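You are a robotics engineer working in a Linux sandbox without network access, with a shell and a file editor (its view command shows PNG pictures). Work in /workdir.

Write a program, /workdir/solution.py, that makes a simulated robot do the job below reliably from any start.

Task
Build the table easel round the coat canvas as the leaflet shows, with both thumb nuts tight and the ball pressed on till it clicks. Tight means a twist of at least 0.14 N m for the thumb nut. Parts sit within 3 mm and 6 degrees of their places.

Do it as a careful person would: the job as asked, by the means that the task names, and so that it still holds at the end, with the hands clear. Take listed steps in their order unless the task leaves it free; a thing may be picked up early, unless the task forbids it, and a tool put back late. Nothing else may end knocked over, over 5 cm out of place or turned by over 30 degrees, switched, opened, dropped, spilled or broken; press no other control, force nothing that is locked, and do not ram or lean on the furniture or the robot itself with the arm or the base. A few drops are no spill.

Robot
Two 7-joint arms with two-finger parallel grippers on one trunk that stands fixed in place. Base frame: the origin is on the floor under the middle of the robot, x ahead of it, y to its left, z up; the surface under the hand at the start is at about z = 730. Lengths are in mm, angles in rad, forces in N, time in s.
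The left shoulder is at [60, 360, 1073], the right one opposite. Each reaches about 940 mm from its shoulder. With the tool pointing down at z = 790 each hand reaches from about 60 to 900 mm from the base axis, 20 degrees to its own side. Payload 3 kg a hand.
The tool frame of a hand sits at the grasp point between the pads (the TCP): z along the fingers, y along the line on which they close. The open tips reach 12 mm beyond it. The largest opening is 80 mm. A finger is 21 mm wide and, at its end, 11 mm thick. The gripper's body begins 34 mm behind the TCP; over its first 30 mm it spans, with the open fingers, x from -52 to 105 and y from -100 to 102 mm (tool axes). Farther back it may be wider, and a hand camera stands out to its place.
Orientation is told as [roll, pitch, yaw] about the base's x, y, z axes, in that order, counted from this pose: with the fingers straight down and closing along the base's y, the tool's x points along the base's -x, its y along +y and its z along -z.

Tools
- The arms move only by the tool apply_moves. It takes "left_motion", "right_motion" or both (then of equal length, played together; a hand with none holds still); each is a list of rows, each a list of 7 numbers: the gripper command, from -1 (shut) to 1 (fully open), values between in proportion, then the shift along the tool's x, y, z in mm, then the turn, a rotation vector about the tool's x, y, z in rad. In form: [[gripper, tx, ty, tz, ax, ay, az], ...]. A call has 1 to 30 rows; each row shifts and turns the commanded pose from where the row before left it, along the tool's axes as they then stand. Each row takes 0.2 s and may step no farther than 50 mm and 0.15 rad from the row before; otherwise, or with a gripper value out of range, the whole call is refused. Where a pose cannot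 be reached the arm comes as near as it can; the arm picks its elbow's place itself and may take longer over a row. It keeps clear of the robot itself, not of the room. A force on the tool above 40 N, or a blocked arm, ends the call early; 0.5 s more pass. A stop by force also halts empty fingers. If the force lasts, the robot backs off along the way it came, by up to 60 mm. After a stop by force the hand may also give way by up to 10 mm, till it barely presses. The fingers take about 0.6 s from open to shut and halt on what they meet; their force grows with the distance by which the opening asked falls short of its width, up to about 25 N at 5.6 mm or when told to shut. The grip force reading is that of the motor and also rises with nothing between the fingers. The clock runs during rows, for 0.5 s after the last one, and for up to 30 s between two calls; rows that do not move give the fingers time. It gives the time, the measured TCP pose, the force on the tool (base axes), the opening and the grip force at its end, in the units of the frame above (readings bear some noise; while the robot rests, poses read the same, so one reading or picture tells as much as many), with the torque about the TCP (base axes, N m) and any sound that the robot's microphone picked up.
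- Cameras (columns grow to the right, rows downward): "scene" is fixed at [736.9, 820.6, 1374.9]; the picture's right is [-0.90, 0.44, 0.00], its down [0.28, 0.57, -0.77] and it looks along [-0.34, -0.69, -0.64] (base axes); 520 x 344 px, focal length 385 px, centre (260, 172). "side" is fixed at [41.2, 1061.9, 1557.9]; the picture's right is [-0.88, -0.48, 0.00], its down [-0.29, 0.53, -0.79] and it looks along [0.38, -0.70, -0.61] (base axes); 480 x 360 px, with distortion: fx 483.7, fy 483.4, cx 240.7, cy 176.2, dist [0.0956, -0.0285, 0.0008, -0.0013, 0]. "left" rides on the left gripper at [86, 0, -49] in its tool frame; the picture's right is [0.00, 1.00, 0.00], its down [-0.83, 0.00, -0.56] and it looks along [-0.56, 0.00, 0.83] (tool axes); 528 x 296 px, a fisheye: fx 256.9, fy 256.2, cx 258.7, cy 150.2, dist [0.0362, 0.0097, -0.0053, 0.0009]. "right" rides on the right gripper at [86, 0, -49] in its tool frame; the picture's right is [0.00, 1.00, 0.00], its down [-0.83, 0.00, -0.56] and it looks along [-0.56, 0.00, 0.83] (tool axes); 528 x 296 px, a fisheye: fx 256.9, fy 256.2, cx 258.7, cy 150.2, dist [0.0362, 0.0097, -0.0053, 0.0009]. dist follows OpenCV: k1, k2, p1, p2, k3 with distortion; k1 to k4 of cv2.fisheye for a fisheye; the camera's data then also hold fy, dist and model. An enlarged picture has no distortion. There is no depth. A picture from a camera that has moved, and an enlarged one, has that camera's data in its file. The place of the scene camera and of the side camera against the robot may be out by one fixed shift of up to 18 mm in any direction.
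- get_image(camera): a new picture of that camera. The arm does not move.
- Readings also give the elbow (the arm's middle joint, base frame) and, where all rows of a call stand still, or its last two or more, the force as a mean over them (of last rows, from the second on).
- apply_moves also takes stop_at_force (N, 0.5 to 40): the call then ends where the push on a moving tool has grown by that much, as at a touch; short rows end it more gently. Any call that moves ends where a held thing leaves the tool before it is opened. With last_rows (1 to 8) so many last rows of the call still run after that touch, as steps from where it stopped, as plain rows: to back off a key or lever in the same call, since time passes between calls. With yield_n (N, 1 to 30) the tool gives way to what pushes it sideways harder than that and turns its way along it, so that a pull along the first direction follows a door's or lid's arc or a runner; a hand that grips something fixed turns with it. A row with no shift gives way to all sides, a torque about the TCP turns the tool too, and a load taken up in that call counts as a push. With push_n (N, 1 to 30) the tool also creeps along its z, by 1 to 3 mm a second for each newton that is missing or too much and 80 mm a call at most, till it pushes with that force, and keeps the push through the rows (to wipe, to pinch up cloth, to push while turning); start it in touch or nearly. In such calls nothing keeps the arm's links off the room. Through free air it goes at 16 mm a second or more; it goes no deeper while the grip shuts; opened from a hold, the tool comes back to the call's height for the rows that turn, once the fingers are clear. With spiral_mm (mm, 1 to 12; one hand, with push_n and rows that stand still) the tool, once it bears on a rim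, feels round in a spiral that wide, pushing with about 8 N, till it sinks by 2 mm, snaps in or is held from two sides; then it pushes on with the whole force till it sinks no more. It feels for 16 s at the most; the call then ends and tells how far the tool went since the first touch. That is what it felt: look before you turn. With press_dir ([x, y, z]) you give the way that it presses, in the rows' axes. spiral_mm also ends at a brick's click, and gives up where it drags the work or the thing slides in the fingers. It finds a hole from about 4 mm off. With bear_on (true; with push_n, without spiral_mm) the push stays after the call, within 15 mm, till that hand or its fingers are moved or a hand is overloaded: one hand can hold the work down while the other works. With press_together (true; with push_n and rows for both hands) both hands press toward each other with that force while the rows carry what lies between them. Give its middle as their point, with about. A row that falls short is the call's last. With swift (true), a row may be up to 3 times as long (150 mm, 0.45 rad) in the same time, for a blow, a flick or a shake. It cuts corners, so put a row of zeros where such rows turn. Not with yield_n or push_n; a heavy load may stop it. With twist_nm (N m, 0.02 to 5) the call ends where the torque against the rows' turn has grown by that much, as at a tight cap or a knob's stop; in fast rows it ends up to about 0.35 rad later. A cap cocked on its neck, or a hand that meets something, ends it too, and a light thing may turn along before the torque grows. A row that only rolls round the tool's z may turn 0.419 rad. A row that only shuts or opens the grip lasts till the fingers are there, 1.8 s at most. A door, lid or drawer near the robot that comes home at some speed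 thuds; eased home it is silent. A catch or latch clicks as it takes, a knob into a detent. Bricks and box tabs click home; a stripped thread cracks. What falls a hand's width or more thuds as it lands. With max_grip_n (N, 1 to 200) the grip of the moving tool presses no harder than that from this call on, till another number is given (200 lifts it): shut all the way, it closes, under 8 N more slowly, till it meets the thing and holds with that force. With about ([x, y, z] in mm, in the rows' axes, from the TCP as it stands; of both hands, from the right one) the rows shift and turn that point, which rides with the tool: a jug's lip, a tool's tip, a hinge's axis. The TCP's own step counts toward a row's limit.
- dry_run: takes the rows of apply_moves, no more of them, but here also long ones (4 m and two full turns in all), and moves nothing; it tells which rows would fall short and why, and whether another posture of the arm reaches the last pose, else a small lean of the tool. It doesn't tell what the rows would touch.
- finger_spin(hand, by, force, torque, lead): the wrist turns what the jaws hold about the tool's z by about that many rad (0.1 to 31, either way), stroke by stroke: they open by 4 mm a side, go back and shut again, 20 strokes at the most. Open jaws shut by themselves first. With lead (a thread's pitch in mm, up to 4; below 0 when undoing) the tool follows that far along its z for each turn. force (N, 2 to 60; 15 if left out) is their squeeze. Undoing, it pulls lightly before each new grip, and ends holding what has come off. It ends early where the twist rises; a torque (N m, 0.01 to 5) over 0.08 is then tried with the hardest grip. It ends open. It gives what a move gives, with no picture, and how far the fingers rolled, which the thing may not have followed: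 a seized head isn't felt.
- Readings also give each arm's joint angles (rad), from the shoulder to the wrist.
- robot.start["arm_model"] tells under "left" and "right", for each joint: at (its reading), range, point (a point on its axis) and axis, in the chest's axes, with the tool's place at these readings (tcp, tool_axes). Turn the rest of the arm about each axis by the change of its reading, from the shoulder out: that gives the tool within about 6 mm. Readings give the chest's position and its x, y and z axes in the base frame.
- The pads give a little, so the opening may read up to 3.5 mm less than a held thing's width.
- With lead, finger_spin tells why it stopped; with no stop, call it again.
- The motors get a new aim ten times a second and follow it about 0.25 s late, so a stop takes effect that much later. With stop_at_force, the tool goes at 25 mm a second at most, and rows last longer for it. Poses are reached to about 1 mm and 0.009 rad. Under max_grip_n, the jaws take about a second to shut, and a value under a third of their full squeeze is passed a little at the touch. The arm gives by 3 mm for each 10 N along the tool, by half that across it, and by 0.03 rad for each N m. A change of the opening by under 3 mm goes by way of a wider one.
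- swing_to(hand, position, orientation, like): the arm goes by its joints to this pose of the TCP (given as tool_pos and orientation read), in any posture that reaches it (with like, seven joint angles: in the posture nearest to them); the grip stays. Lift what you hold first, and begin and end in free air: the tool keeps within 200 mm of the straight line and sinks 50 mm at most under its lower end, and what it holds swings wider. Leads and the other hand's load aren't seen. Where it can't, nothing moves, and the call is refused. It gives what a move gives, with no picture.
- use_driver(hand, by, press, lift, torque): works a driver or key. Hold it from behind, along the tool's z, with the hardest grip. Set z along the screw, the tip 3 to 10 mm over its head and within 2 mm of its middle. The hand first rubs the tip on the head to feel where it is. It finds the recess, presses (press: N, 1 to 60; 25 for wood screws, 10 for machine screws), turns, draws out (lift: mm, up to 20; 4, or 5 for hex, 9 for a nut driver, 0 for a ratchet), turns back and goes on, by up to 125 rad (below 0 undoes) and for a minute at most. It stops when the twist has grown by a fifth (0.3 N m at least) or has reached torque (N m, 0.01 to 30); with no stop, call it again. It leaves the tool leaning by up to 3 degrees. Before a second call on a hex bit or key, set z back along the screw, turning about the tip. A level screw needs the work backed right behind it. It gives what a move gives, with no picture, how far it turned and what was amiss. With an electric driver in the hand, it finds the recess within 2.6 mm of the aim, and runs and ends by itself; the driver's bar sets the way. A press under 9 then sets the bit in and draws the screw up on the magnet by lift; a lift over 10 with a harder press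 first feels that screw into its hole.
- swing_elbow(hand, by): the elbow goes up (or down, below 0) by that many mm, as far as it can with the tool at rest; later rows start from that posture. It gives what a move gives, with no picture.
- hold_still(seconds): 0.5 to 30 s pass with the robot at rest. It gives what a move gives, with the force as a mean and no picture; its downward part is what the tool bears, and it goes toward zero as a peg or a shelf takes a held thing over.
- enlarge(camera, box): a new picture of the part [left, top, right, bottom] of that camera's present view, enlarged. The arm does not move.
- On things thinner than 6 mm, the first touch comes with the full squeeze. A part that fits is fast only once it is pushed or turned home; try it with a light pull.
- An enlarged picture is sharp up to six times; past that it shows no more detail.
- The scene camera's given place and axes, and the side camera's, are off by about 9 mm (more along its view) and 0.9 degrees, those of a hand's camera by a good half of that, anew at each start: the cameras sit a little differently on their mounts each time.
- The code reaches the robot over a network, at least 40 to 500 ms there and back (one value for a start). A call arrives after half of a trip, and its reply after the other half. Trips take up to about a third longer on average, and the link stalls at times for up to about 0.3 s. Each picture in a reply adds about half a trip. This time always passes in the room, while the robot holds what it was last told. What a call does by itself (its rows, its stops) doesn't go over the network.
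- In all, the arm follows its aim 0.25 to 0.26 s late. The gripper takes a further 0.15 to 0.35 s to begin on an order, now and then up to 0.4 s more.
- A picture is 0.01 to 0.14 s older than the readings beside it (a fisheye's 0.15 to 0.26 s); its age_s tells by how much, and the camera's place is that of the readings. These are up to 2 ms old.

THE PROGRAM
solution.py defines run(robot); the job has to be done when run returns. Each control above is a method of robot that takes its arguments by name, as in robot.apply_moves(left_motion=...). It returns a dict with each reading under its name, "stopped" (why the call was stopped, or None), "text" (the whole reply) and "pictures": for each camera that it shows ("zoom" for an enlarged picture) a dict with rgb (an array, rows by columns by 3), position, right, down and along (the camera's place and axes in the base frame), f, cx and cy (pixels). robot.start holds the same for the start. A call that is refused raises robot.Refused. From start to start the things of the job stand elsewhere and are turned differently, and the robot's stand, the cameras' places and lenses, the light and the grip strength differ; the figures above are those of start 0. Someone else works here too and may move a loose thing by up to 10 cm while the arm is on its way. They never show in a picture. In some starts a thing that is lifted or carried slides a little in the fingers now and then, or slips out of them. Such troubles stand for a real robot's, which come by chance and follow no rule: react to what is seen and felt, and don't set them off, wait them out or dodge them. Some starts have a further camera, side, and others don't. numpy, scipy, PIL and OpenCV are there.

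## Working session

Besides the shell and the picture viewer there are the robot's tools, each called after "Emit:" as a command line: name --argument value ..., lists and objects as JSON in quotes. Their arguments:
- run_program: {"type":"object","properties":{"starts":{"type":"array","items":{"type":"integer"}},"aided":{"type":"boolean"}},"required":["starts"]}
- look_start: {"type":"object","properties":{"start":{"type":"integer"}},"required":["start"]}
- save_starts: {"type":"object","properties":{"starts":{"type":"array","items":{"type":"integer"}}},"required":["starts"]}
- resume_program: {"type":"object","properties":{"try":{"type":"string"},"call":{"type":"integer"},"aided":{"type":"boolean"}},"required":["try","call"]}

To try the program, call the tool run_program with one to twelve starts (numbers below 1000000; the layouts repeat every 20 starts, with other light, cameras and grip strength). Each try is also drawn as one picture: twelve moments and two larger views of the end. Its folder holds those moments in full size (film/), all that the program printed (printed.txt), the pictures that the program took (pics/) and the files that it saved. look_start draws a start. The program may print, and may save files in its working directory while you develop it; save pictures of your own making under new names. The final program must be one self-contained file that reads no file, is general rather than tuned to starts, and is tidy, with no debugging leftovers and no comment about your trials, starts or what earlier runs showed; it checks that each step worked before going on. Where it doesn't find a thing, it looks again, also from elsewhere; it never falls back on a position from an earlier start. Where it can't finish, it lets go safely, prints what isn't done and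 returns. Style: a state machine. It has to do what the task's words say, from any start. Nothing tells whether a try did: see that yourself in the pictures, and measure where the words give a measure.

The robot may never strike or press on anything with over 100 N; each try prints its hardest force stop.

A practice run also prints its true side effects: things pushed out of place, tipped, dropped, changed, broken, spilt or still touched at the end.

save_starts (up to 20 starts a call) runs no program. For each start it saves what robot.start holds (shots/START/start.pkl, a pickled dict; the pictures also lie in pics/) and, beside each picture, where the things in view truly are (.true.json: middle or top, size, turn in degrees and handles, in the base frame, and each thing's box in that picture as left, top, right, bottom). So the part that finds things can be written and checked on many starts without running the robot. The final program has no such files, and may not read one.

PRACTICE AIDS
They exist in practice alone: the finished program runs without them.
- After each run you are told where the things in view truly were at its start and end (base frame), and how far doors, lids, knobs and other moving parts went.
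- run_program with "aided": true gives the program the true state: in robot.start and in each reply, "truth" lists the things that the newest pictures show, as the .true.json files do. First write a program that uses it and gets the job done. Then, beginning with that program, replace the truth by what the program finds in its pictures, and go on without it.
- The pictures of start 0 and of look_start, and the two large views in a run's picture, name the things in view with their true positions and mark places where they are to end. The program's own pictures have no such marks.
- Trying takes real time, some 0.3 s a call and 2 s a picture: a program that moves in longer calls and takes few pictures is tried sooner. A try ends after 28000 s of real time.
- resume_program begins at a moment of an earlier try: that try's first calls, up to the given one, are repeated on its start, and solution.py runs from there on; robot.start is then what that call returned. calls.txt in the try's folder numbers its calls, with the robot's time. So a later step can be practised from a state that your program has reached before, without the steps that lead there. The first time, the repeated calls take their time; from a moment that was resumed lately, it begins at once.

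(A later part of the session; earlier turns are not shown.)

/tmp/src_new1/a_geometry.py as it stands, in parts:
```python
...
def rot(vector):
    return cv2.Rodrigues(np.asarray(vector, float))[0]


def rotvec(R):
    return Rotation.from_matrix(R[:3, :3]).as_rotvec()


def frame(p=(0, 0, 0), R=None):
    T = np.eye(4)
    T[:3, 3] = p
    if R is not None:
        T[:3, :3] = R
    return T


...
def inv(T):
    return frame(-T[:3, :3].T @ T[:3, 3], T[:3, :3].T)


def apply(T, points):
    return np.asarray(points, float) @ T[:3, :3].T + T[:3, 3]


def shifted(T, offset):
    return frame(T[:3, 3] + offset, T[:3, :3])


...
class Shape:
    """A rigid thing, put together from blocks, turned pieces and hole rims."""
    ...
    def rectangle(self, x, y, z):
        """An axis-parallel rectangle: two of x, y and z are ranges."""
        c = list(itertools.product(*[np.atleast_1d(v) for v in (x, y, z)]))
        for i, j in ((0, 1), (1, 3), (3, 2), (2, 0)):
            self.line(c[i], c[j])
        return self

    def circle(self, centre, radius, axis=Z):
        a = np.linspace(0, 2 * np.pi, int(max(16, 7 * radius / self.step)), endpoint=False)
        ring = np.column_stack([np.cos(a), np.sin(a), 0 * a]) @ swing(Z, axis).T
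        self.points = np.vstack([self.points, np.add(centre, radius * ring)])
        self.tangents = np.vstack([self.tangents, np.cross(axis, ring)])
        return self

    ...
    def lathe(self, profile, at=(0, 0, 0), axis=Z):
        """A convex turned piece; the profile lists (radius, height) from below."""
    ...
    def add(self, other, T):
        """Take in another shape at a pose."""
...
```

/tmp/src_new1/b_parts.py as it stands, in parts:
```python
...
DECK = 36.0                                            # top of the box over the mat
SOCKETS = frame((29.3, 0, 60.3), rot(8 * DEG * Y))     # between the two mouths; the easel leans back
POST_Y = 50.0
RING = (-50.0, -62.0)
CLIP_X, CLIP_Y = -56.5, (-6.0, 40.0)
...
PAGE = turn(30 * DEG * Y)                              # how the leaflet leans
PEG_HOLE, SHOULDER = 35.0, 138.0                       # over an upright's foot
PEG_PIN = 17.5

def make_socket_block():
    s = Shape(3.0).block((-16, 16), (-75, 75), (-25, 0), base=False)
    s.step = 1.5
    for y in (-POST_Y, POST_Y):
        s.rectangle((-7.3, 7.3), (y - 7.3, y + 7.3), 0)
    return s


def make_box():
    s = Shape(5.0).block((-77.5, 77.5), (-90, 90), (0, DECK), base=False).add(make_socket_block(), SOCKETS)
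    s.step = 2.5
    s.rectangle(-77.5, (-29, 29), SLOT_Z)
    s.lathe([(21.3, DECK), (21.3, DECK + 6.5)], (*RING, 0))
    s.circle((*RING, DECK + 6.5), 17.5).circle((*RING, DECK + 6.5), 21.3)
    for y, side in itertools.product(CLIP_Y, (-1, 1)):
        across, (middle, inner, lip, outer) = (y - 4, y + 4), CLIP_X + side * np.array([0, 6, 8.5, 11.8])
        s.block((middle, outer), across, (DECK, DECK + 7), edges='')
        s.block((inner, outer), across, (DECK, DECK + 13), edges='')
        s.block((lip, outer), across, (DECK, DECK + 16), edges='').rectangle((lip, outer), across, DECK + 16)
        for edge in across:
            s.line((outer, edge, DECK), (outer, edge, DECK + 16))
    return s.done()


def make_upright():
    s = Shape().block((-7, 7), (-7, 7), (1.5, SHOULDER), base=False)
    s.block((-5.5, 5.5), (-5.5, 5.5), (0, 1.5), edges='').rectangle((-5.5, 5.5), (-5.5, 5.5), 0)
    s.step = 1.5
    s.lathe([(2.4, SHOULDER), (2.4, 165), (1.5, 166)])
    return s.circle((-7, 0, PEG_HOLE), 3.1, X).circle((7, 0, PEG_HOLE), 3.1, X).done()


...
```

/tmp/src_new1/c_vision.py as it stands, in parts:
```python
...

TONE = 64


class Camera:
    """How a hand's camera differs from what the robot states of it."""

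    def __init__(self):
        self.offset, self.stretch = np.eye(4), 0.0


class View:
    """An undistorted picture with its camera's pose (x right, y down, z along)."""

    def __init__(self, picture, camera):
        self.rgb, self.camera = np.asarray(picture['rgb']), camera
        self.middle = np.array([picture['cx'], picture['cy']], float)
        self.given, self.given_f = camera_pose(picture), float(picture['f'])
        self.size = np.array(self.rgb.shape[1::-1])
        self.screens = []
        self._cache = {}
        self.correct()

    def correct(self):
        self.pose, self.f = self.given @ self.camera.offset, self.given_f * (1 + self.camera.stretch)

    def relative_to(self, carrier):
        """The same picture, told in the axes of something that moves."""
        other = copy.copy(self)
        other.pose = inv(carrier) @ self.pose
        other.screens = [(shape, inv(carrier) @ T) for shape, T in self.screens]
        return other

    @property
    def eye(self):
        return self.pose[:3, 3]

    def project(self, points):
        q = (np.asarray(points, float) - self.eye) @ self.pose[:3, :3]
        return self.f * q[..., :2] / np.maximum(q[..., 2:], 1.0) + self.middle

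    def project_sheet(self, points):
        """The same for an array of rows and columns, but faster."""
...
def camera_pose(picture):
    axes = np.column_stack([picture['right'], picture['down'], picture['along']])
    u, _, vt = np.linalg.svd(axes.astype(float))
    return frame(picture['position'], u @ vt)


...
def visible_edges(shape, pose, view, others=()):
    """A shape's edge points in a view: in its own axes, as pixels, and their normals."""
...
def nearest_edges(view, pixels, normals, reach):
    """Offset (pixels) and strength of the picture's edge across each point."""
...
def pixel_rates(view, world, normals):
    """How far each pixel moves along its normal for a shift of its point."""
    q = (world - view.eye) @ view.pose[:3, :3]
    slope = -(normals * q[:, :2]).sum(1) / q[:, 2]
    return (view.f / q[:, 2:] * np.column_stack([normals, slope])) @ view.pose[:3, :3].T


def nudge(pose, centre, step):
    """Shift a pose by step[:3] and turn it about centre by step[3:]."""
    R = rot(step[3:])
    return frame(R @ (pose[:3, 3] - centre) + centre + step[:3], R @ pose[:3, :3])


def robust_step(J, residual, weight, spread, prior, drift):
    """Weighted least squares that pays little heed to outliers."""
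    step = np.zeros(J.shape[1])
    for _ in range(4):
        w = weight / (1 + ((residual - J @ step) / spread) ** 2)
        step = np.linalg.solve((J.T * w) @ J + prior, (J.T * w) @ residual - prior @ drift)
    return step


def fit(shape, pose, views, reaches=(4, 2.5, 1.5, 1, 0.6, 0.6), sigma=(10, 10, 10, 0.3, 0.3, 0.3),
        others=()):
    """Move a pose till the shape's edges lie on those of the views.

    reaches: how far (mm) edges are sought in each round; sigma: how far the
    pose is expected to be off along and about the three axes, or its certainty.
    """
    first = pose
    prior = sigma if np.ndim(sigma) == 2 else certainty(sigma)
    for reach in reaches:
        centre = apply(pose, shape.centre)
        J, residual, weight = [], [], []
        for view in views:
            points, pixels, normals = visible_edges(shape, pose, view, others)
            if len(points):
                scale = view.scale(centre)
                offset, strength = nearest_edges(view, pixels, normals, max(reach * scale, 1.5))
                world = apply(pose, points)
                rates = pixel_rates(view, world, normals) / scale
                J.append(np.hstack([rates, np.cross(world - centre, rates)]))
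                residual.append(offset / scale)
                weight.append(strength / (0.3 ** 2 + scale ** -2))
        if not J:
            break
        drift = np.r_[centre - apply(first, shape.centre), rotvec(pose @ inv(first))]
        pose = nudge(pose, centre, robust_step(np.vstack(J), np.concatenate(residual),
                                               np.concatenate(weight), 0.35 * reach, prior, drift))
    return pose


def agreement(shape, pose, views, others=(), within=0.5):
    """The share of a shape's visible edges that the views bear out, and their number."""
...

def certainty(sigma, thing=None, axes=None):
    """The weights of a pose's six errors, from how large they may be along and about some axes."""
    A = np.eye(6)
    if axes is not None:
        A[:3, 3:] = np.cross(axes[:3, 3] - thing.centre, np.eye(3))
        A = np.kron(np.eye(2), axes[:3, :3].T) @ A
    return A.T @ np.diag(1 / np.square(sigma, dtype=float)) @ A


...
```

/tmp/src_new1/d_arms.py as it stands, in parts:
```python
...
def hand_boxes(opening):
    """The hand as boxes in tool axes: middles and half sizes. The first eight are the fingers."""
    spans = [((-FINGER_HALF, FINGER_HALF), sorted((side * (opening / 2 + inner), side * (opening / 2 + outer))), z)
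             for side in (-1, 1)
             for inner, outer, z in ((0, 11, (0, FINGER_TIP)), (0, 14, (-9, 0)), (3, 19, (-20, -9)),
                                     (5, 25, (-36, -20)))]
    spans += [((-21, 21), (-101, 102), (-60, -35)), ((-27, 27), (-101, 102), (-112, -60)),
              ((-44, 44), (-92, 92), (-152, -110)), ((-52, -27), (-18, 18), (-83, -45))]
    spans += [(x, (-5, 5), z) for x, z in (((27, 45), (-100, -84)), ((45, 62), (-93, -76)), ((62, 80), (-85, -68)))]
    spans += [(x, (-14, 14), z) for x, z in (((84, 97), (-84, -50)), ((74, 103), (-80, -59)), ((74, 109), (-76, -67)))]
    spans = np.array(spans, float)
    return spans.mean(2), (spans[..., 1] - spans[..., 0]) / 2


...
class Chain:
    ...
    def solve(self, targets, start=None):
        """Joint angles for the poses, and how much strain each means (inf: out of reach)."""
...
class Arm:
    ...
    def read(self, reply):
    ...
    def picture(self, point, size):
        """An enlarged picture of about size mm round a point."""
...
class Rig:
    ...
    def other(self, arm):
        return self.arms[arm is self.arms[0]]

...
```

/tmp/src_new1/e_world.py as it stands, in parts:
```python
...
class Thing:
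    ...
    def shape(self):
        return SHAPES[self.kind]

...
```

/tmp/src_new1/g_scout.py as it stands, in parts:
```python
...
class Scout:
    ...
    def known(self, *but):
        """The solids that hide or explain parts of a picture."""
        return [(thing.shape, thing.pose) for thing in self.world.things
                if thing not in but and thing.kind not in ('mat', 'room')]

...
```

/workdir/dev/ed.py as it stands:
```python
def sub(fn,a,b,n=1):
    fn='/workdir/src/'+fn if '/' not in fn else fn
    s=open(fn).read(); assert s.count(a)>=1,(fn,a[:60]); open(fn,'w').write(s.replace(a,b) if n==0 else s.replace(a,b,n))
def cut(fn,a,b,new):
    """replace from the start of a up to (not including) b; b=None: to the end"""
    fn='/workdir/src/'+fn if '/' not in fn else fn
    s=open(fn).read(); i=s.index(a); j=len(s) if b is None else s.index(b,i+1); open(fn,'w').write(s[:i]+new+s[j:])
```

```bash
cd /workdir
cat > /tmp/e.py <<'E'
exec(open('/workdir/dev/ed.py').read())
f='c_vision.py'
cut(f,'TONE = 64','class View:','''TONE = 64
CAMERA_ERROR = (6, 6, 6, 0.012, 0.012, 0.012)          # mm and rad, of a camera on its mount
VIEW_ERROR = (0.15, 0.15, 0.15, 0.0007, 0.0007, 0.0007)   # of one picture as a whole


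class Camera:
    """How a hand's camera differs from what the robot states of it, and how well that is known."""

    def __init__(self):
        self.offset, self.known = np.eye(4), certainty(CAMERA_ERROR)


''')
sub(f,"self.given, self.given_f = camera_pose(picture), float(picture['f'])","self.given, self.f = camera_pose(picture), float(picture['f'])")
cut(f,'    def correct(self):','    @property\n    def eye','''    def correct(self, error=np.zeros(6)):
        self.pose = self.given @ self.camera.offset @ frame(error[:3], rot(error[3:]))

''')
sub(f,'''def robust_step(''','''def difference(shape, pose, other):
    """The nudge about a shape's centre that takes it from the other pose to this one."""
    return np.r_[apply(pose, shape.centre) - apply(other, shape.centre), rotvec(pose @ inv(other))]


def robust_step(''')
sub(f,'''        drift = np.r_[centre - apply(first, shape.centre), rotvec(pose @ inv(first))]
        pose = nudge(pose, centre, robust_step(np.vstack(J), np.concatenate(residual),
                                               np.concatenate(weight), 0.35 * reach, prior, drift))
''','''        pose = nudge(pose, centre, robust_step(np.vstack(J), np.concatenate(residual), np.concatenate(weight),
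                                               0.35 * reach, prior, difference(shape, pose, first)))
''')
cut(f,'def certainty(',None,'''def lever(offset):
    """Turns a nudge about one point into the same nudge about another, that lies at an offset from it."""
    A = np.eye(6)
    A[:3, 3:] = np.cross(offset, np.eye(3))
    return A


def certainty(sigma, thing=None, axes=None):
    """The weights of a pose's six errors, from how large they may be along and about some axes."""
    A = np.eye(6) if axes is None else np.kron(np.eye(2), axes[:3, :3].T) @ lever(axes[:3, 3] - thing.centre)
    return A.T @ np.diag(1 / np.square(sigma, dtype=float)) @ A


def best_fit(shape, starts, views, others, sigma, margin=0.0):
    """The best of the fits from several starting poses, and its agreement. The first has a head start of margin."""
    fits = [fit(shape, pose, views, (4, 3, 2, 1.5, 1), sigma, others) for pose in starts]
    shares = np.array([agreement(shape, pose, views, others, 0.7)[0] for pose in fits])
    best = shares.argmax() if shares.max() > shares[0] + margin else 0
    return fits[best], shares[best]


# A thing is at about this place in its parent's axes (or in the base's, if that is None), with this certainty.
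Tie = namedtuple('Tie', 'thing parent place weights')


def edge_equations(thing, view, reach, screens):
    """For each edge point of a thing: its rates for errors of the camera and of the thing, its miss and weight."""
    others = [(other.shape, other.pose) for other in screens if other is not thing]
    points, pixels, normals = visible_edges(thing.shape, thing.pose, view, others)
    if not len(points):
        return None
    world, scale, R = apply(thing.pose, points), view.scale(thing.centre), view.pose[:3, :3]
    offset, strength = nearest_edges(view, pixels, normals, max(reach * scale, 1.5))
    rates = pixel_rates(view, world, normals) / scale
    seeing = -np.hstack([rates @ R, np.cross(world - view.eye, rates) @ R])
    J = np.hstack([seeing, seeing, rates, np.cross(world - thing.centre, rates)])
    return J, offset / scale, strength / (0.8 ** 2 + scale ** -2)


def adjust(ties, views, reaches, screens):
    """Fit the tied things, the cameras' mounts and each picture's own small error together."""
    things = list(dict.fromkeys(tie.thing for tie in ties))
    cameras = list(dict.fromkeys(view.camera for view in views))
    at = {key: np.arange(6 * i, 6 * i + 6) for i, key in enumerate([*cameras, *views, *things])}
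    fixed = block_diag(*[camera.known for camera in cameras], *[certainty(VIEW_ERROR)] * len(views),
                       np.zeros((6 * len(things),) * 2))
    moved = np.zeros(len(fixed))
    for reach in reaches:
        prior, pull = fixed.copy(), -fixed @ moved
        for thing, parent, place, weights in ties:
            J = np.zeros((6, len(fixed)))
            J[:, at[thing]] = np.eye(6)
            if parent:
                J[:, at[parent]], place = -lever(thing.centre - parent.centre), parent.pose @ place
            prior += J.T @ weights @ J
            pull -= J.T @ weights @ difference(thing.shape, thing.pose, place)
        blocks = [(np.r_[at[view.camera], at[view], at[thing]], edge_equations(thing, view, reach, screens))
                  for view in views for thing in things]
        step = np.zeros(len(fixed))
        for _ in range(4):
            H, g = prior.copy(), pull.copy()
            for columns, (J, miss, weight) in (block for block in blocks if block[1]):
                weighted = J.T * (weight / (1 + ((miss - J @ step[columns]) / (0.4 * reach)) ** 2))
                H[np.ix_(columns, columns)] += weighted @ J
                g[columns] += weighted @ miss
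            step = np.linalg.solve(H, g)
        moved += step
        for camera in cameras:
            camera.offset = camera.offset @ frame(step[at[camera]][:3], rot(step[at[camera]][3:]))
        for view in views:
            view.correct(moved[at[view]])
        for thing in things:
            thing.pose = nudge(thing.pose, thing.centre, step[at[thing]])
    spread = np.linalg.inv(H)
    for camera in cameras:
        camera.known = np.linalg.inv(spread[np.ix_(at[camera], at[camera])])


def calibrate(things, views, reaches):
    """Find anew how the cameras sit on the hands, from pictures of the mat and of things that rest on it."""
    mat, ties = things[0], []
    for view in views:
        view.camera.known = certainty(CAMERA_ERROR)
    for thing in things:
        tilt = 1e-5 if thing.kind in ('mat', 'box') else 0.03
        ties.append(Tie(thing, None, thing.pose, certainty((20, 20, 20, tilt, tilt, 0.1))))
        if thing.kind == 'box':
            place = inv(mat.pose) @ thing.pose
            ties.append(Tie(thing, mat, shifted(place, -place[2, 3] * Z), certainty((99, 99, 0.1, 9, 9, 9))))
    adjust(ties, views, reaches, [thing for thing in things if thing.kind == 'box'])
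''')
f='b_parts.py'
sub(f,"PEG_HOLE, SHOULDER = 35.0, 138.0  ","PEG_HOLE, SHOULDER = 35.7, 138.0  ")
sub(f,"s.lathe([(2.4, SHOULDER), (2.4, 165), (1.5, 166)])","s.lathe([(2.55, SHOULDER), (2.55, 165), (1.6, 166.1)])")
sub(f,"s.circle((-7, 0, PEG_HOLE), 3.1, X).circle((7, 0, PEG_HOLE), 3.1, X)","s.circle((-7, 0, PEG_HOLE), 2.8, X).circle((7, 0, PEG_HOLE), 2.8, X)")
sub(f,"s.lathe([(21.3, DECK), (21.3, DECK + 6.5)], (*RING, 0))","s.lathe([(21.2, DECK), (21.2, DECK + 6.5)], (*RING, 0))")
sub(f,"DECK + 6.5), 17.5).circle((*RING, DECK + 6.5), 21.3)","DECK + 6.5), 17.3).circle((*RING, DECK + 6.5), 21.2)")
sub(f,"RING = (-50.0, -62.0)","RING = (-49.8, -62.0)")
sub(f,'''    s = Shape(3.0).block((-16, 16), (-75, 75), (-25, 0), base=False)
    s.step = 1.5
    for y in (-POST_Y, POST_Y):
        s.rectangle((-7.3, 7.3), (y - 7.3, y + 7.3), 0)
    return s
''','''    return Shape(3.0).block((-16, 16), (-75, 75), (-25, 0), base=False)
''')
sub(f,'def make_socket_block():\n    return Shape(3.0).block((-16, 16), (-75, 75), (-25, 0), base=False)\n\n\n','')
sub(f,"    s = Shape(5.0).block((-77.5, 77.5), (-90, 90), (0, DECK), base=False).add(make_socket_block(), SOCKETS)\n","    s = Shape(4.0).block((-77.5, 77.5), (-90, 90), (0, DECK), base=False)\n    s.add(Shape(3.0).block((-16, 16), (-75, 75), (-25, 0), base=False), SOCKETS)\n")
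f='d_arms.py'
cut(f,"    spans += [((-21, 21)","    spans = np.array(spans, float)",'''    spans += [((-32, 30.5), (-101, 102), (-112, -34)), ((-44, 44), (-92, 92), (-152, -110)),     # body and wrist
              ((-52, -30), (-18, 18), (-83, -45)), ((-39, -30), (-27, 27), (-83, -45))]
    spans += [(x, (-half, half), z) for x, half, z in (                                           # the camera
        ((30, 40), 6, (-100, -70)), ((30, 45), 11, (-112, -81)), ((40, 62), 6, (-93, -76)), ((62, 80), 11, (-88, -68)),
        ((84, 97), 14, (-84, -50)), ((73, 103), 14, (-82, -59)), ((74, 109), 14, (-76, -67)))]
''')
E
python3 /tmp/e.py; grep -n "relative_to\|stretch\b" src/*.py | grep -v e_world
```

```text
(no output)
```

```bash
cd /workdir && wc -l src/*.py && cat src/a_geometry.py src/b_parts.py
```

```text
   233 src/a_geometry.py
   151 src/b_parts.py
   290 src/c_vision.py
   276 src/d_arms.py
   254 src/e_world.py
   312 src/f_search.py
   213 src/g_scout.py
   297 src/h_grips.py
    63 src/i_steps.py
    41 src/j_handling.py
   376 src/k_builder.py
  2506 total
import copy
import enum
import functools
import itertools
from collections import Counter, namedtuple

import cv2
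import numpy as np
from scipy.linalg import block_diag
from scipy.spatial import ConvexHull, cKDTree
from scipy.spatial.transform import Rotation

# ---------------------------------------------------------------------------
# Poses (4 x 4 matrices, mm)
# ---------------------------------------------------------------------------

X, Y, Z = np.eye(3)
DEG = np.pi / 180


def unit(v):
    v = np.asarray(v, float)
    return v / np.maximum(np.linalg.norm(v, axis=-1, keepdims=True), 1e-12)


def rot(vector):
    return cv2.Rodrigues(np.asarray(vector, float))[0]


def rotvec(R):
    return Rotation.from_matrix(R[:3, :3]).as_rotvec()


def frame(p=(0, 0, 0), R=None):
    T = np.eye(4)
    T[:3, 3] = p
    if R is not None:
        T[:3, :3] = R
    return T


def turn(vector):
    return frame(R=rot(vector))


def inv(T):
    return frame(-T[:3, :3].T @ T[:3, 3], T[:3, :3].T)


def apply(T, points):
    return np.asarray(points, float) @ T[:3, :3].T + T[:3, 3]


def shifted(T, offset):
    return frame(T[:3, 3] + offset, T[:3, :3])


def gap(A, B):
    """Distance and angle between two poses."""
    cosine = (np.trace(A[:3, :3].T @ B[:3, :3]) - 1) / 2
    return np.linalg.norm(A[:3, 3] - B[:3, 3]), np.arccos(np.clip(cosine, -1, 1))


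def between(A, B, s):
    step = rotvec(A[:3, :3].T @ B[:3, :3])
    return frame(A[:3, 3] + s * (B[:3, 3] - A[:3, 3]), A[:3, :3] @ rot(s * step))


def swing(a, b):
    """The smallest rotation that takes direction a to direction b."""
    a, b = unit(a), unit(b)
    axis = np.cross(a, b)
    if np.linalg.norm(axis) < 1e-9:
        axis = np.cross(a, X if abs(a[0]) < 0.9 else Y)
    return rot(unit(axis) * np.arccos(np.clip(a @ b, -1, 1)))


def level(T):
    """The nearest pose whose z points straight up."""
    return frame(T[:3, 3], swing(T[:3, 2], Z) @ T[:3, :3])


def tool_frame(p, approach, closing):
    z = unit(approach)
    y = unit(closing - z * (z @ closing))
    return frame(p, np.column_stack([np.cross(y, z), y, z]))


# ---------------------------------------------------------------------------
# Shapes: convex solids with the edges that show in a picture
# ---------------------------------------------------------------------------

class Shape:
    """A rigid thing, put together from blocks, turned pieces and hole rims."""

    def __init__(self, step=3.0):
        self.step = step
        self.solids = []
        self.planes = []
        self.lathes = []
        self.points = np.zeros((0, 3))
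        self.tangents = np.zeros((0, 3))

    def solid(self, vertices):
        vertices = np.asarray(vertices, float)
        self.solids.append(vertices)
        self.planes.append(np.unique(ConvexHull(vertices).equations.round(5), axis=0))
        return self

    def line(self, a, b):
        a, b = np.array(a, float), np.array(b, float)
        n = int(max(3, np.linalg.norm(b - a) / self.step))
        s = np.linspace(0, 1, n + 2)[1:-1, None]
        self.points = np.vstack([self.points, a + s * (b - a)])
        self.tangents = np.vstack([self.tangents, np.tile(unit(b - a), (n, 1))])
        return self

    def rectangle(self, x, y, z):
        """An axis-parallel rectangle: two of x, y and z are ranges."""
        c = list(itertools.product(*[np.atleast_1d(v) for v in (x, y, z)]))
        for i, j in ((0, 1), (1, 3), (3, 2), (2, 0)):
            self.line(c[i], c[j])
        return self

    def circle(self, centre, radius, axis=Z):
        a = np.linspace(0, 2 * np.pi, int(max(16, 7 * radius / self.step)), endpoint=False)
        ring = np.column_stack([np.cos(a), np.sin(a), 0 * a]) @ swing(Z, axis).T
        self.points = np.vstack([self.points, np.add(centre, radius * ring)])
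        self.tangents = np.vstack([self.tangents, np.cross(axis, ring)])
        return self

    def block(self, x, y, z, edges='xyz', base=True):
        """A block with its edges along the named axes; base=False omits the lowest."""
        c = np.array(list(itertools.product(x, y, z)), float)
        for i, j in itertools.combinations(range(8), 2):
            along = np.flatnonzero(c[i] != c[j])
            if len(along) == 1 and 'xyz'[along[0]] in edges and (base or c[j, 2] != z[0]):
                self.line(c[i], c[j])
        return self.solid(c)

    def lathe(self, profile, at=(0, 0, 0), axis=Z):
        """A convex turned piece; the profile lists (radius, height) from below."""
        profile = np.array(profile, float)
        T = frame(at, swing(Z, axis))
        self.lathes.append((profile, T))
        a = np.linspace(0, 2 * np.pi, 16, endpoint=False)
        rings = [np.column_stack([r * np.cos(a), r * np.sin(a), z + 0 * a]) for r, z in profile]
        return self.solid(apply(T, np.vstack(rings)))

    def add(self, other, T):
        """Take in another shape at a pose."""
        for vertices in other.solids:
            self.solid(apply(T, vertices))
        self.lathes += [(profile, T @ place) for profile, place in other.lathes]
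        self.points = np.vstack([self.points, apply(T, other.points)])
        self.tangents = np.vstack([self.tangents, other.tangents @ T[:3, :3].T])
        return self

    def done(self, spacing=4.0):
        self.vertices = np.vstack(self.solids)
        low, high = self.vertices.min(0), self.vertices.max(0)
        self.centre = (low + high) / 2
        self.radius = np.linalg.norm(self.vertices - self.centre, axis=1).max()
        self.cloud = np.vstack([self._surface(v, spacing) for v in self.solids])
        return self

    @staticmethod
    def _surface(vertices, spacing):
        """Points that cover a solid's surface."""
        found = []
        for a, b, c in vertices[ConvexHull(vertices).simplices]:
            n = int(np.ceil(max(np.linalg.norm(e) for e in (b - a, c - a, c - b)) / spacing * 1.5))
            u, v = np.triu_indices(n + 1)
            found.append(a + np.outer(u, b - a) / n + np.outer(n - v, c - a) / n)
        found = np.vstack(found)
        _, first = np.unique(np.round(found / spacing), axis=0, return_index=True)
        return np.vstack([vertices[::1 + len(vertices) // 40], found[first]])

    def blocks(self, eye, points, shrink=0.3):
        """Which sight lines from eye to the points pass through the shape."""
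        hidden = np.zeros(len(points), bool)
        rays = points - eye
        for planes in self.planes:
            start = planes[:, :3] @ eye + planes[:, 3] + shrink
            rate = rays @ planes[:, :3].T
            rate[np.abs(rate) < 1e-9] = 1e-9
            t = -start / rate
            enter = np.where(rate < 0, t, 0).max(1)
            leave = np.where(rate > 0, t, 1).min(1)
            hidden |= enter < np.minimum(leave, 1)
        return hidden

    def _contour(self, profile, eye):
        """Outline points and tangents of a turned piece, seen from eye."""
        r, z = profile.T
        bearing, reach = np.arctan2(eye[1], eye[0]), max(np.hypot(eye[0], eye[1]), 1e-6)
        normal = unit(np.column_stack([np.diff(z), -np.diff(r)]))
        limit = (r[:-1] - normal[:, 1] / normal[:, 0] * (eye[2] - z[:-1])) / reach
        half = np.arccos(np.clip(limit, -1, 1))
        points, tangents = [], []
        for i in np.flatnonzero(np.abs(limit) < 1):
            for a in (bearing - half[i], bearing + half[i]):
                ends = np.column_stack([r[i:i + 2] * np.cos(a), r[i:i + 2] * np.sin(a), z[i:i + 2]])
                n = int(max(1, np.linalg.norm(ends[1] - ends[0]) / self.step))
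                points.append(ends[0] + np.outer((np.arange(n) + 0.5) / n, ends[1] - ends[0]))
                tangents.append(np.tile(unit(ends[1] - ends[0]), (n, 1)))
        half = np.r_[np.pi * (eye[2] < z[0]), half, np.pi * (eye[2] > z[-1])]
        for i in range(len(r)):
            n = int(abs(half[i + 1] - half[i]) * r[i] / self.step + 0.5)
            if n:
                a = half[i] + (half[i + 1] - half[i]) * (np.arange(n) + 0.5) / n
                a = np.r_[bearing - a, bearing + a]
                points.append(np.column_stack([r[i] * np.cos(a), r[i] * np.sin(a), z[i] + 0 * a]))
                tangents.append(np.column_stack([-np.sin(a), np.cos(a), 0 * a]))
        if not points:
            return np.zeros((0, 3)), np.zeros((0, 3))
        return np.vstack(points), np.vstack(tangents)

    def edges(self, eye):
        """Points and tangents of all edges that are in sight from eye."""
        return self._edges(tuple(6 * np.round(eye / 6)))

    @functools.lru_cache(maxsize=256)
    def _edges(self, eye):
        eye = np.array(eye)
        points, tangents = [self.points], [self.tangents]
        for profile, T in self.lathes:
            p, t = self._contour(profile, apply(inv(T), eye))
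            points.append(apply(T, p))
            tangents.append(t @ T[:3, :3].T)
        points, tangents = np.vstack(points), np.vstack(tangents)
        seen = ~self.blocks(eye, points)
        return points[seen], tangents[seen]
# ---------------------------------------------------------------------------
# The kit. Each part's axes are those of the built easel: x to its back, z up.
# ---------------------------------------------------------------------------

DECK = 36.0                                            # top of the box over the mat
SOCKETS = frame((29.3, 0, 60.3), rot(8 * DEG * Y))     # between the two mouths; the easel leans back
POST_Y = 50.0
RING = (-49.8, -62.0)
CLIP_X, CLIP_Y = -56.5, (-6.0, 40.0)
SLOT_Z = (8.0, 31.0)
MAT_HALF, MAT_THICKNESS = np.array([170.0, 350.0]), 8.0
TABLE = np.array([(-210.0, -915.0), (490.0, 435.0)])   # its corners, from the middle of the mat
PAGE = turn(30 * DEG * Y)                              # how the leaflet leans
PEG_HOLE, SHOULDER = 35.7, 138.0                       # over an upright's foot
PEG_PIN = 17.5


def make_box():
    s = Shape(4.0).block((-77.5, 77.5), (-90, 90), (0, DECK), base=False)
    s.add(Shape(3.0).block((-16, 16), (-75, 75), (-25, 0), base=False), SOCKETS)
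    s.step = 2.5
    s.rectangle(-77.5, (-29, 29), SLOT_Z)
    s.lathe([(21.2, DECK), (21.2, DECK + 6.5)], (*RING, 0))
    s.circle((*RING, DECK + 6.5), 17.3).circle((*RING, DECK + 6.5), 21.2)
    for y, side in itertools.product(CLIP_Y, (-1, 1)):
        across, (middle, inner, lip, outer) = (y - 4, y + 4), CLIP_X + side * np.array([0, 6, 8.5, 11.8])
        s.block((middle, outer), across, (DECK, DECK + 7), edges='')
        s.block((inner, outer), across, (DECK, DECK + 13), edges='')
        s.block((lip, outer), across, (DECK, DECK + 16), edges='').rectangle((lip, outer), across, DECK + 16)
        for edge in across:
            s.line((outer, edge, DECK), (outer, edge, DECK + 16))
    return s.done()


def make_upright():
    s = Shape().block((-7, 7), (-7, 7), (1.5, SHOULDER), base=False)
    s.block((-5.5, 5.5), (-5.5, 5.5), (0, 1.5), edges='').rectangle((-5.5, 5.5), (-5.5, 5.5), 0)
    s.step = 1.5
    s.lathe([(2.55, SHOULDER), (2.55, 165), (1.6, 166.1)])
    return s.circle((-7, 0, PEG_HOLE), 2.8, X).circle((7, 0, PEG_HOLE), 2.8, X).done()


def make_ledge():
    s = Shape().block((-38, 13), (-72, 72), (0, 12)).block((-38, -32.3), (-72, 72), (12, 16.7), base=False)
    s.block((-12.8, -8.5), (-38, 38), (12, 16.7), base=False)
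    for y in (-POST_Y, POST_Y):
        s.rectangle((-7.5, 7.5), (y - 7.5, y + 7.5), 12)
    return s.done()


def make_rail():
    s = Shape().block((-13, 13), (-65, 65), (0, 18)).rectangle((-5.5, 5.5), (-9.5, 9.5), 18)
    return s.circle((0, -POST_Y, 18), 3.5).circle((0, POST_Y, 18), 3.5).done()


def make_mast():
    s = Shape().block((-5, 5), (-9, 9), (0, 88), edges='z').lathe([(3.5, 88), (3.5, 96.5), (2.2, 98)])
    return s.rectangle((-3.5, 3.5), (-7.5, 7.5), 0).rectangle((-4, 4), (-8, 8), 88).done()


def make_clamp():
    s = Shape(2.0).block((-37, 11), (-22, 22), (0, 16)).block((-37, -33), (-22, 22), (-6, 0))
    return s.rectangle((-5.5, 5.5), (-9.5, 9.5), 16).done()


def make_drawer():
    s = Shape().block((0, 118.5), (-28, 28), (0, 3), edges='')
    for x, y in (((0, 6), (-28, 28)), ((113, 118.5), (-28, 28)), ((0, 118.5), (-28, -24)), ((0, 118.5), (24, 28))):
        s.block(x, y, (0, 22), edges='')
    s.rectangle((0, 118.5), (-28, 28), 0).rectangle((0, 118.5), (-28, 28), 22).rectangle((6, 113), (-24, 24), 22)
    for x, y in itertools.product((0, 118.5), (-28, 28)):
        s.line((x, y, 0), (x, y, 22))
    s.step = 1.5
    s.lathe([(3.3, 0), (3.3, 7)], (0, 0, 11), -X)
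    return s.lathe([(5, 6.5), (6.1, 7.6), (6.1, 12.8), (4.8, 14)], (0, 0, 11), -X).done()


def make_peg():
    s = Shape(1.5).lathe([(1.6, 0), (2.8, 1.9), (2.8, PEG_PIN)])
    return s.lathe([(6, PEG_PIN), (6.35, PEG_PIN + 0.4), (6.35, 37.2), (4.8, 39)]).done()


def make_nut():
    s = Shape(1.5).lathe([(6.4, 0), (7, 0.6), (7, 3.8)]).lathe([(10.6, 3.8), (11.7, 4.9), (11.7, 12.9), (10.6, 14)])
    return s.circle((0, 0, 14), 3.3).circle((0, 0, 0), 3.3).done()


def make_ball():
    a = np.radians(np.arange(-56, 89, 16))
    s = Shape(1.5).lathe(np.column_stack([11.9 * np.cos(a), 11.8 + 11.9 * np.sin(a)]))
    return s.lathe([(7.5, 0), (7.5, 3)]).circle((0, 0, 0), 3.7).done()


def make_pot():
    s = Shape(2.0).lathe([(16.5, 0), (17.05, 27.8)]).lathe([(17.4, 27.8), (17.4, 30)])
    return s.circle((0, 0, 30), 15.7).circle((0, 0, 30), 17.4).done()


def make_brush():
    s = Shape(2.0).lathe([(2.8, -60), (4.5, -42), (5, -25), (5, 20), (3.8, 40)], axis=Y)
    return s.lathe([(3.8, 40), (3.6, 48), (0.6, 60)], axis=Y).done()


def make_canvas():
    return Shape(5.0).block((-8, 8), (-50, 50), (0, 150)).done()


def make_mat():
    """The work mat with its grey rests; the origin is the middle of its top."""
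    (x, y), s = MAT_HALF, Shape(8.0)
    s.rectangle((-x, x), (-y, y), 0)
    for side in (-1, 1):
        s.block((-x, x), (side * y - side, side * y), (-MAT_THICKNESS, 0), edges='')
        s.block((side * x - side, side * x), (-y, y), (-MAT_THICKNESS, 0), edges='')
    s.step = 4.0
    s.block((-16, 6), (-313, -229), (0, 20), base=False)
    for y in (-140, -170):
        s.block((101, 137), (y - 4, y + 4), (0, 7), base=False)
    for x in (117.5, 142.5):
        s.block((x - 4, x + 4), (-310, -240), (0, 16), base=False)
    for x, y in (*itertools.product((-125, -73), (202, 290)), (135, 210), (135, 270), (53, -205), (53, -251)):
        s.block((x - 12, x + 12), (y - 4, y + 4), (0, 8), edges='')
    for x, y in itertools.product((43.5, 62.5), (-205, -251)):
        s.block((x - 2.5, x + 2.5), (y - 4, y + 4), (8, 15), edges='')
    return s.lathe([(3, 0), (3, 8)], (-74, -299, 0)).done()


def make_leaflet():
    """The leaflet on its stand; the origin is on the table, under the middle of its lower edge."""
    page = Shape(10.0).block((0, 4), (-210, 210), (6, 306), edges='').rectangle(0, (-210, 210), (6, 306))
    for z in (14.5, 102, 189, 276.5):
        page.line((0, -201, z), (0, 201, z))
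    for y, z in ((-201.5, 14.5), (-121, 102), (-40.3, 14.5), (40.3, 102), (121, 14.5), (201.5, 14.5)):
        page.line((0, y, z), (0, y, 276.5))
    page.step = 3.0
    page.rectangle(0, (-158, -83), (23, 85))
    return Shape().add(page, PAGE).block((0, 190), (-210, 210), (0, 4), edges='').done(9.0)


def make_room():
    """The walls and the shelf round the table, in the mat's axes."""
    s = Shape().block((TABLE[1][0], TABLE[1][0] + 1), (TABLE[0][1], TABLE[1][1]), (0, 700), edges='')
    s.block((-400, TABLE[1][0]), (TABLE[0][1] - 1, TABLE[0][1]), (0, 700), edges='')
    return s.block((80, TABLE[1][0]), (TABLE[1][1] + 10, TABLE[1][1] + 200), (0, 700), edges='').done(30.0)


SHAPES = {'mat': make_mat(), 'leaflet': make_leaflet(), 'room': make_room(),
          'box': make_box(), 'upright': make_upright(), 'ledge': make_ledge(), 'rail': make_rail(),
          'mast': make_mast(), 'clamp': make_clamp(), 'drawer': make_drawer(), 'peg': make_peg(),
          'nut': make_nut(), 'ball': make_ball(), 'pot': make_pot(), 'brush': make_brush(),
          'canvas': make_canvas()}
```

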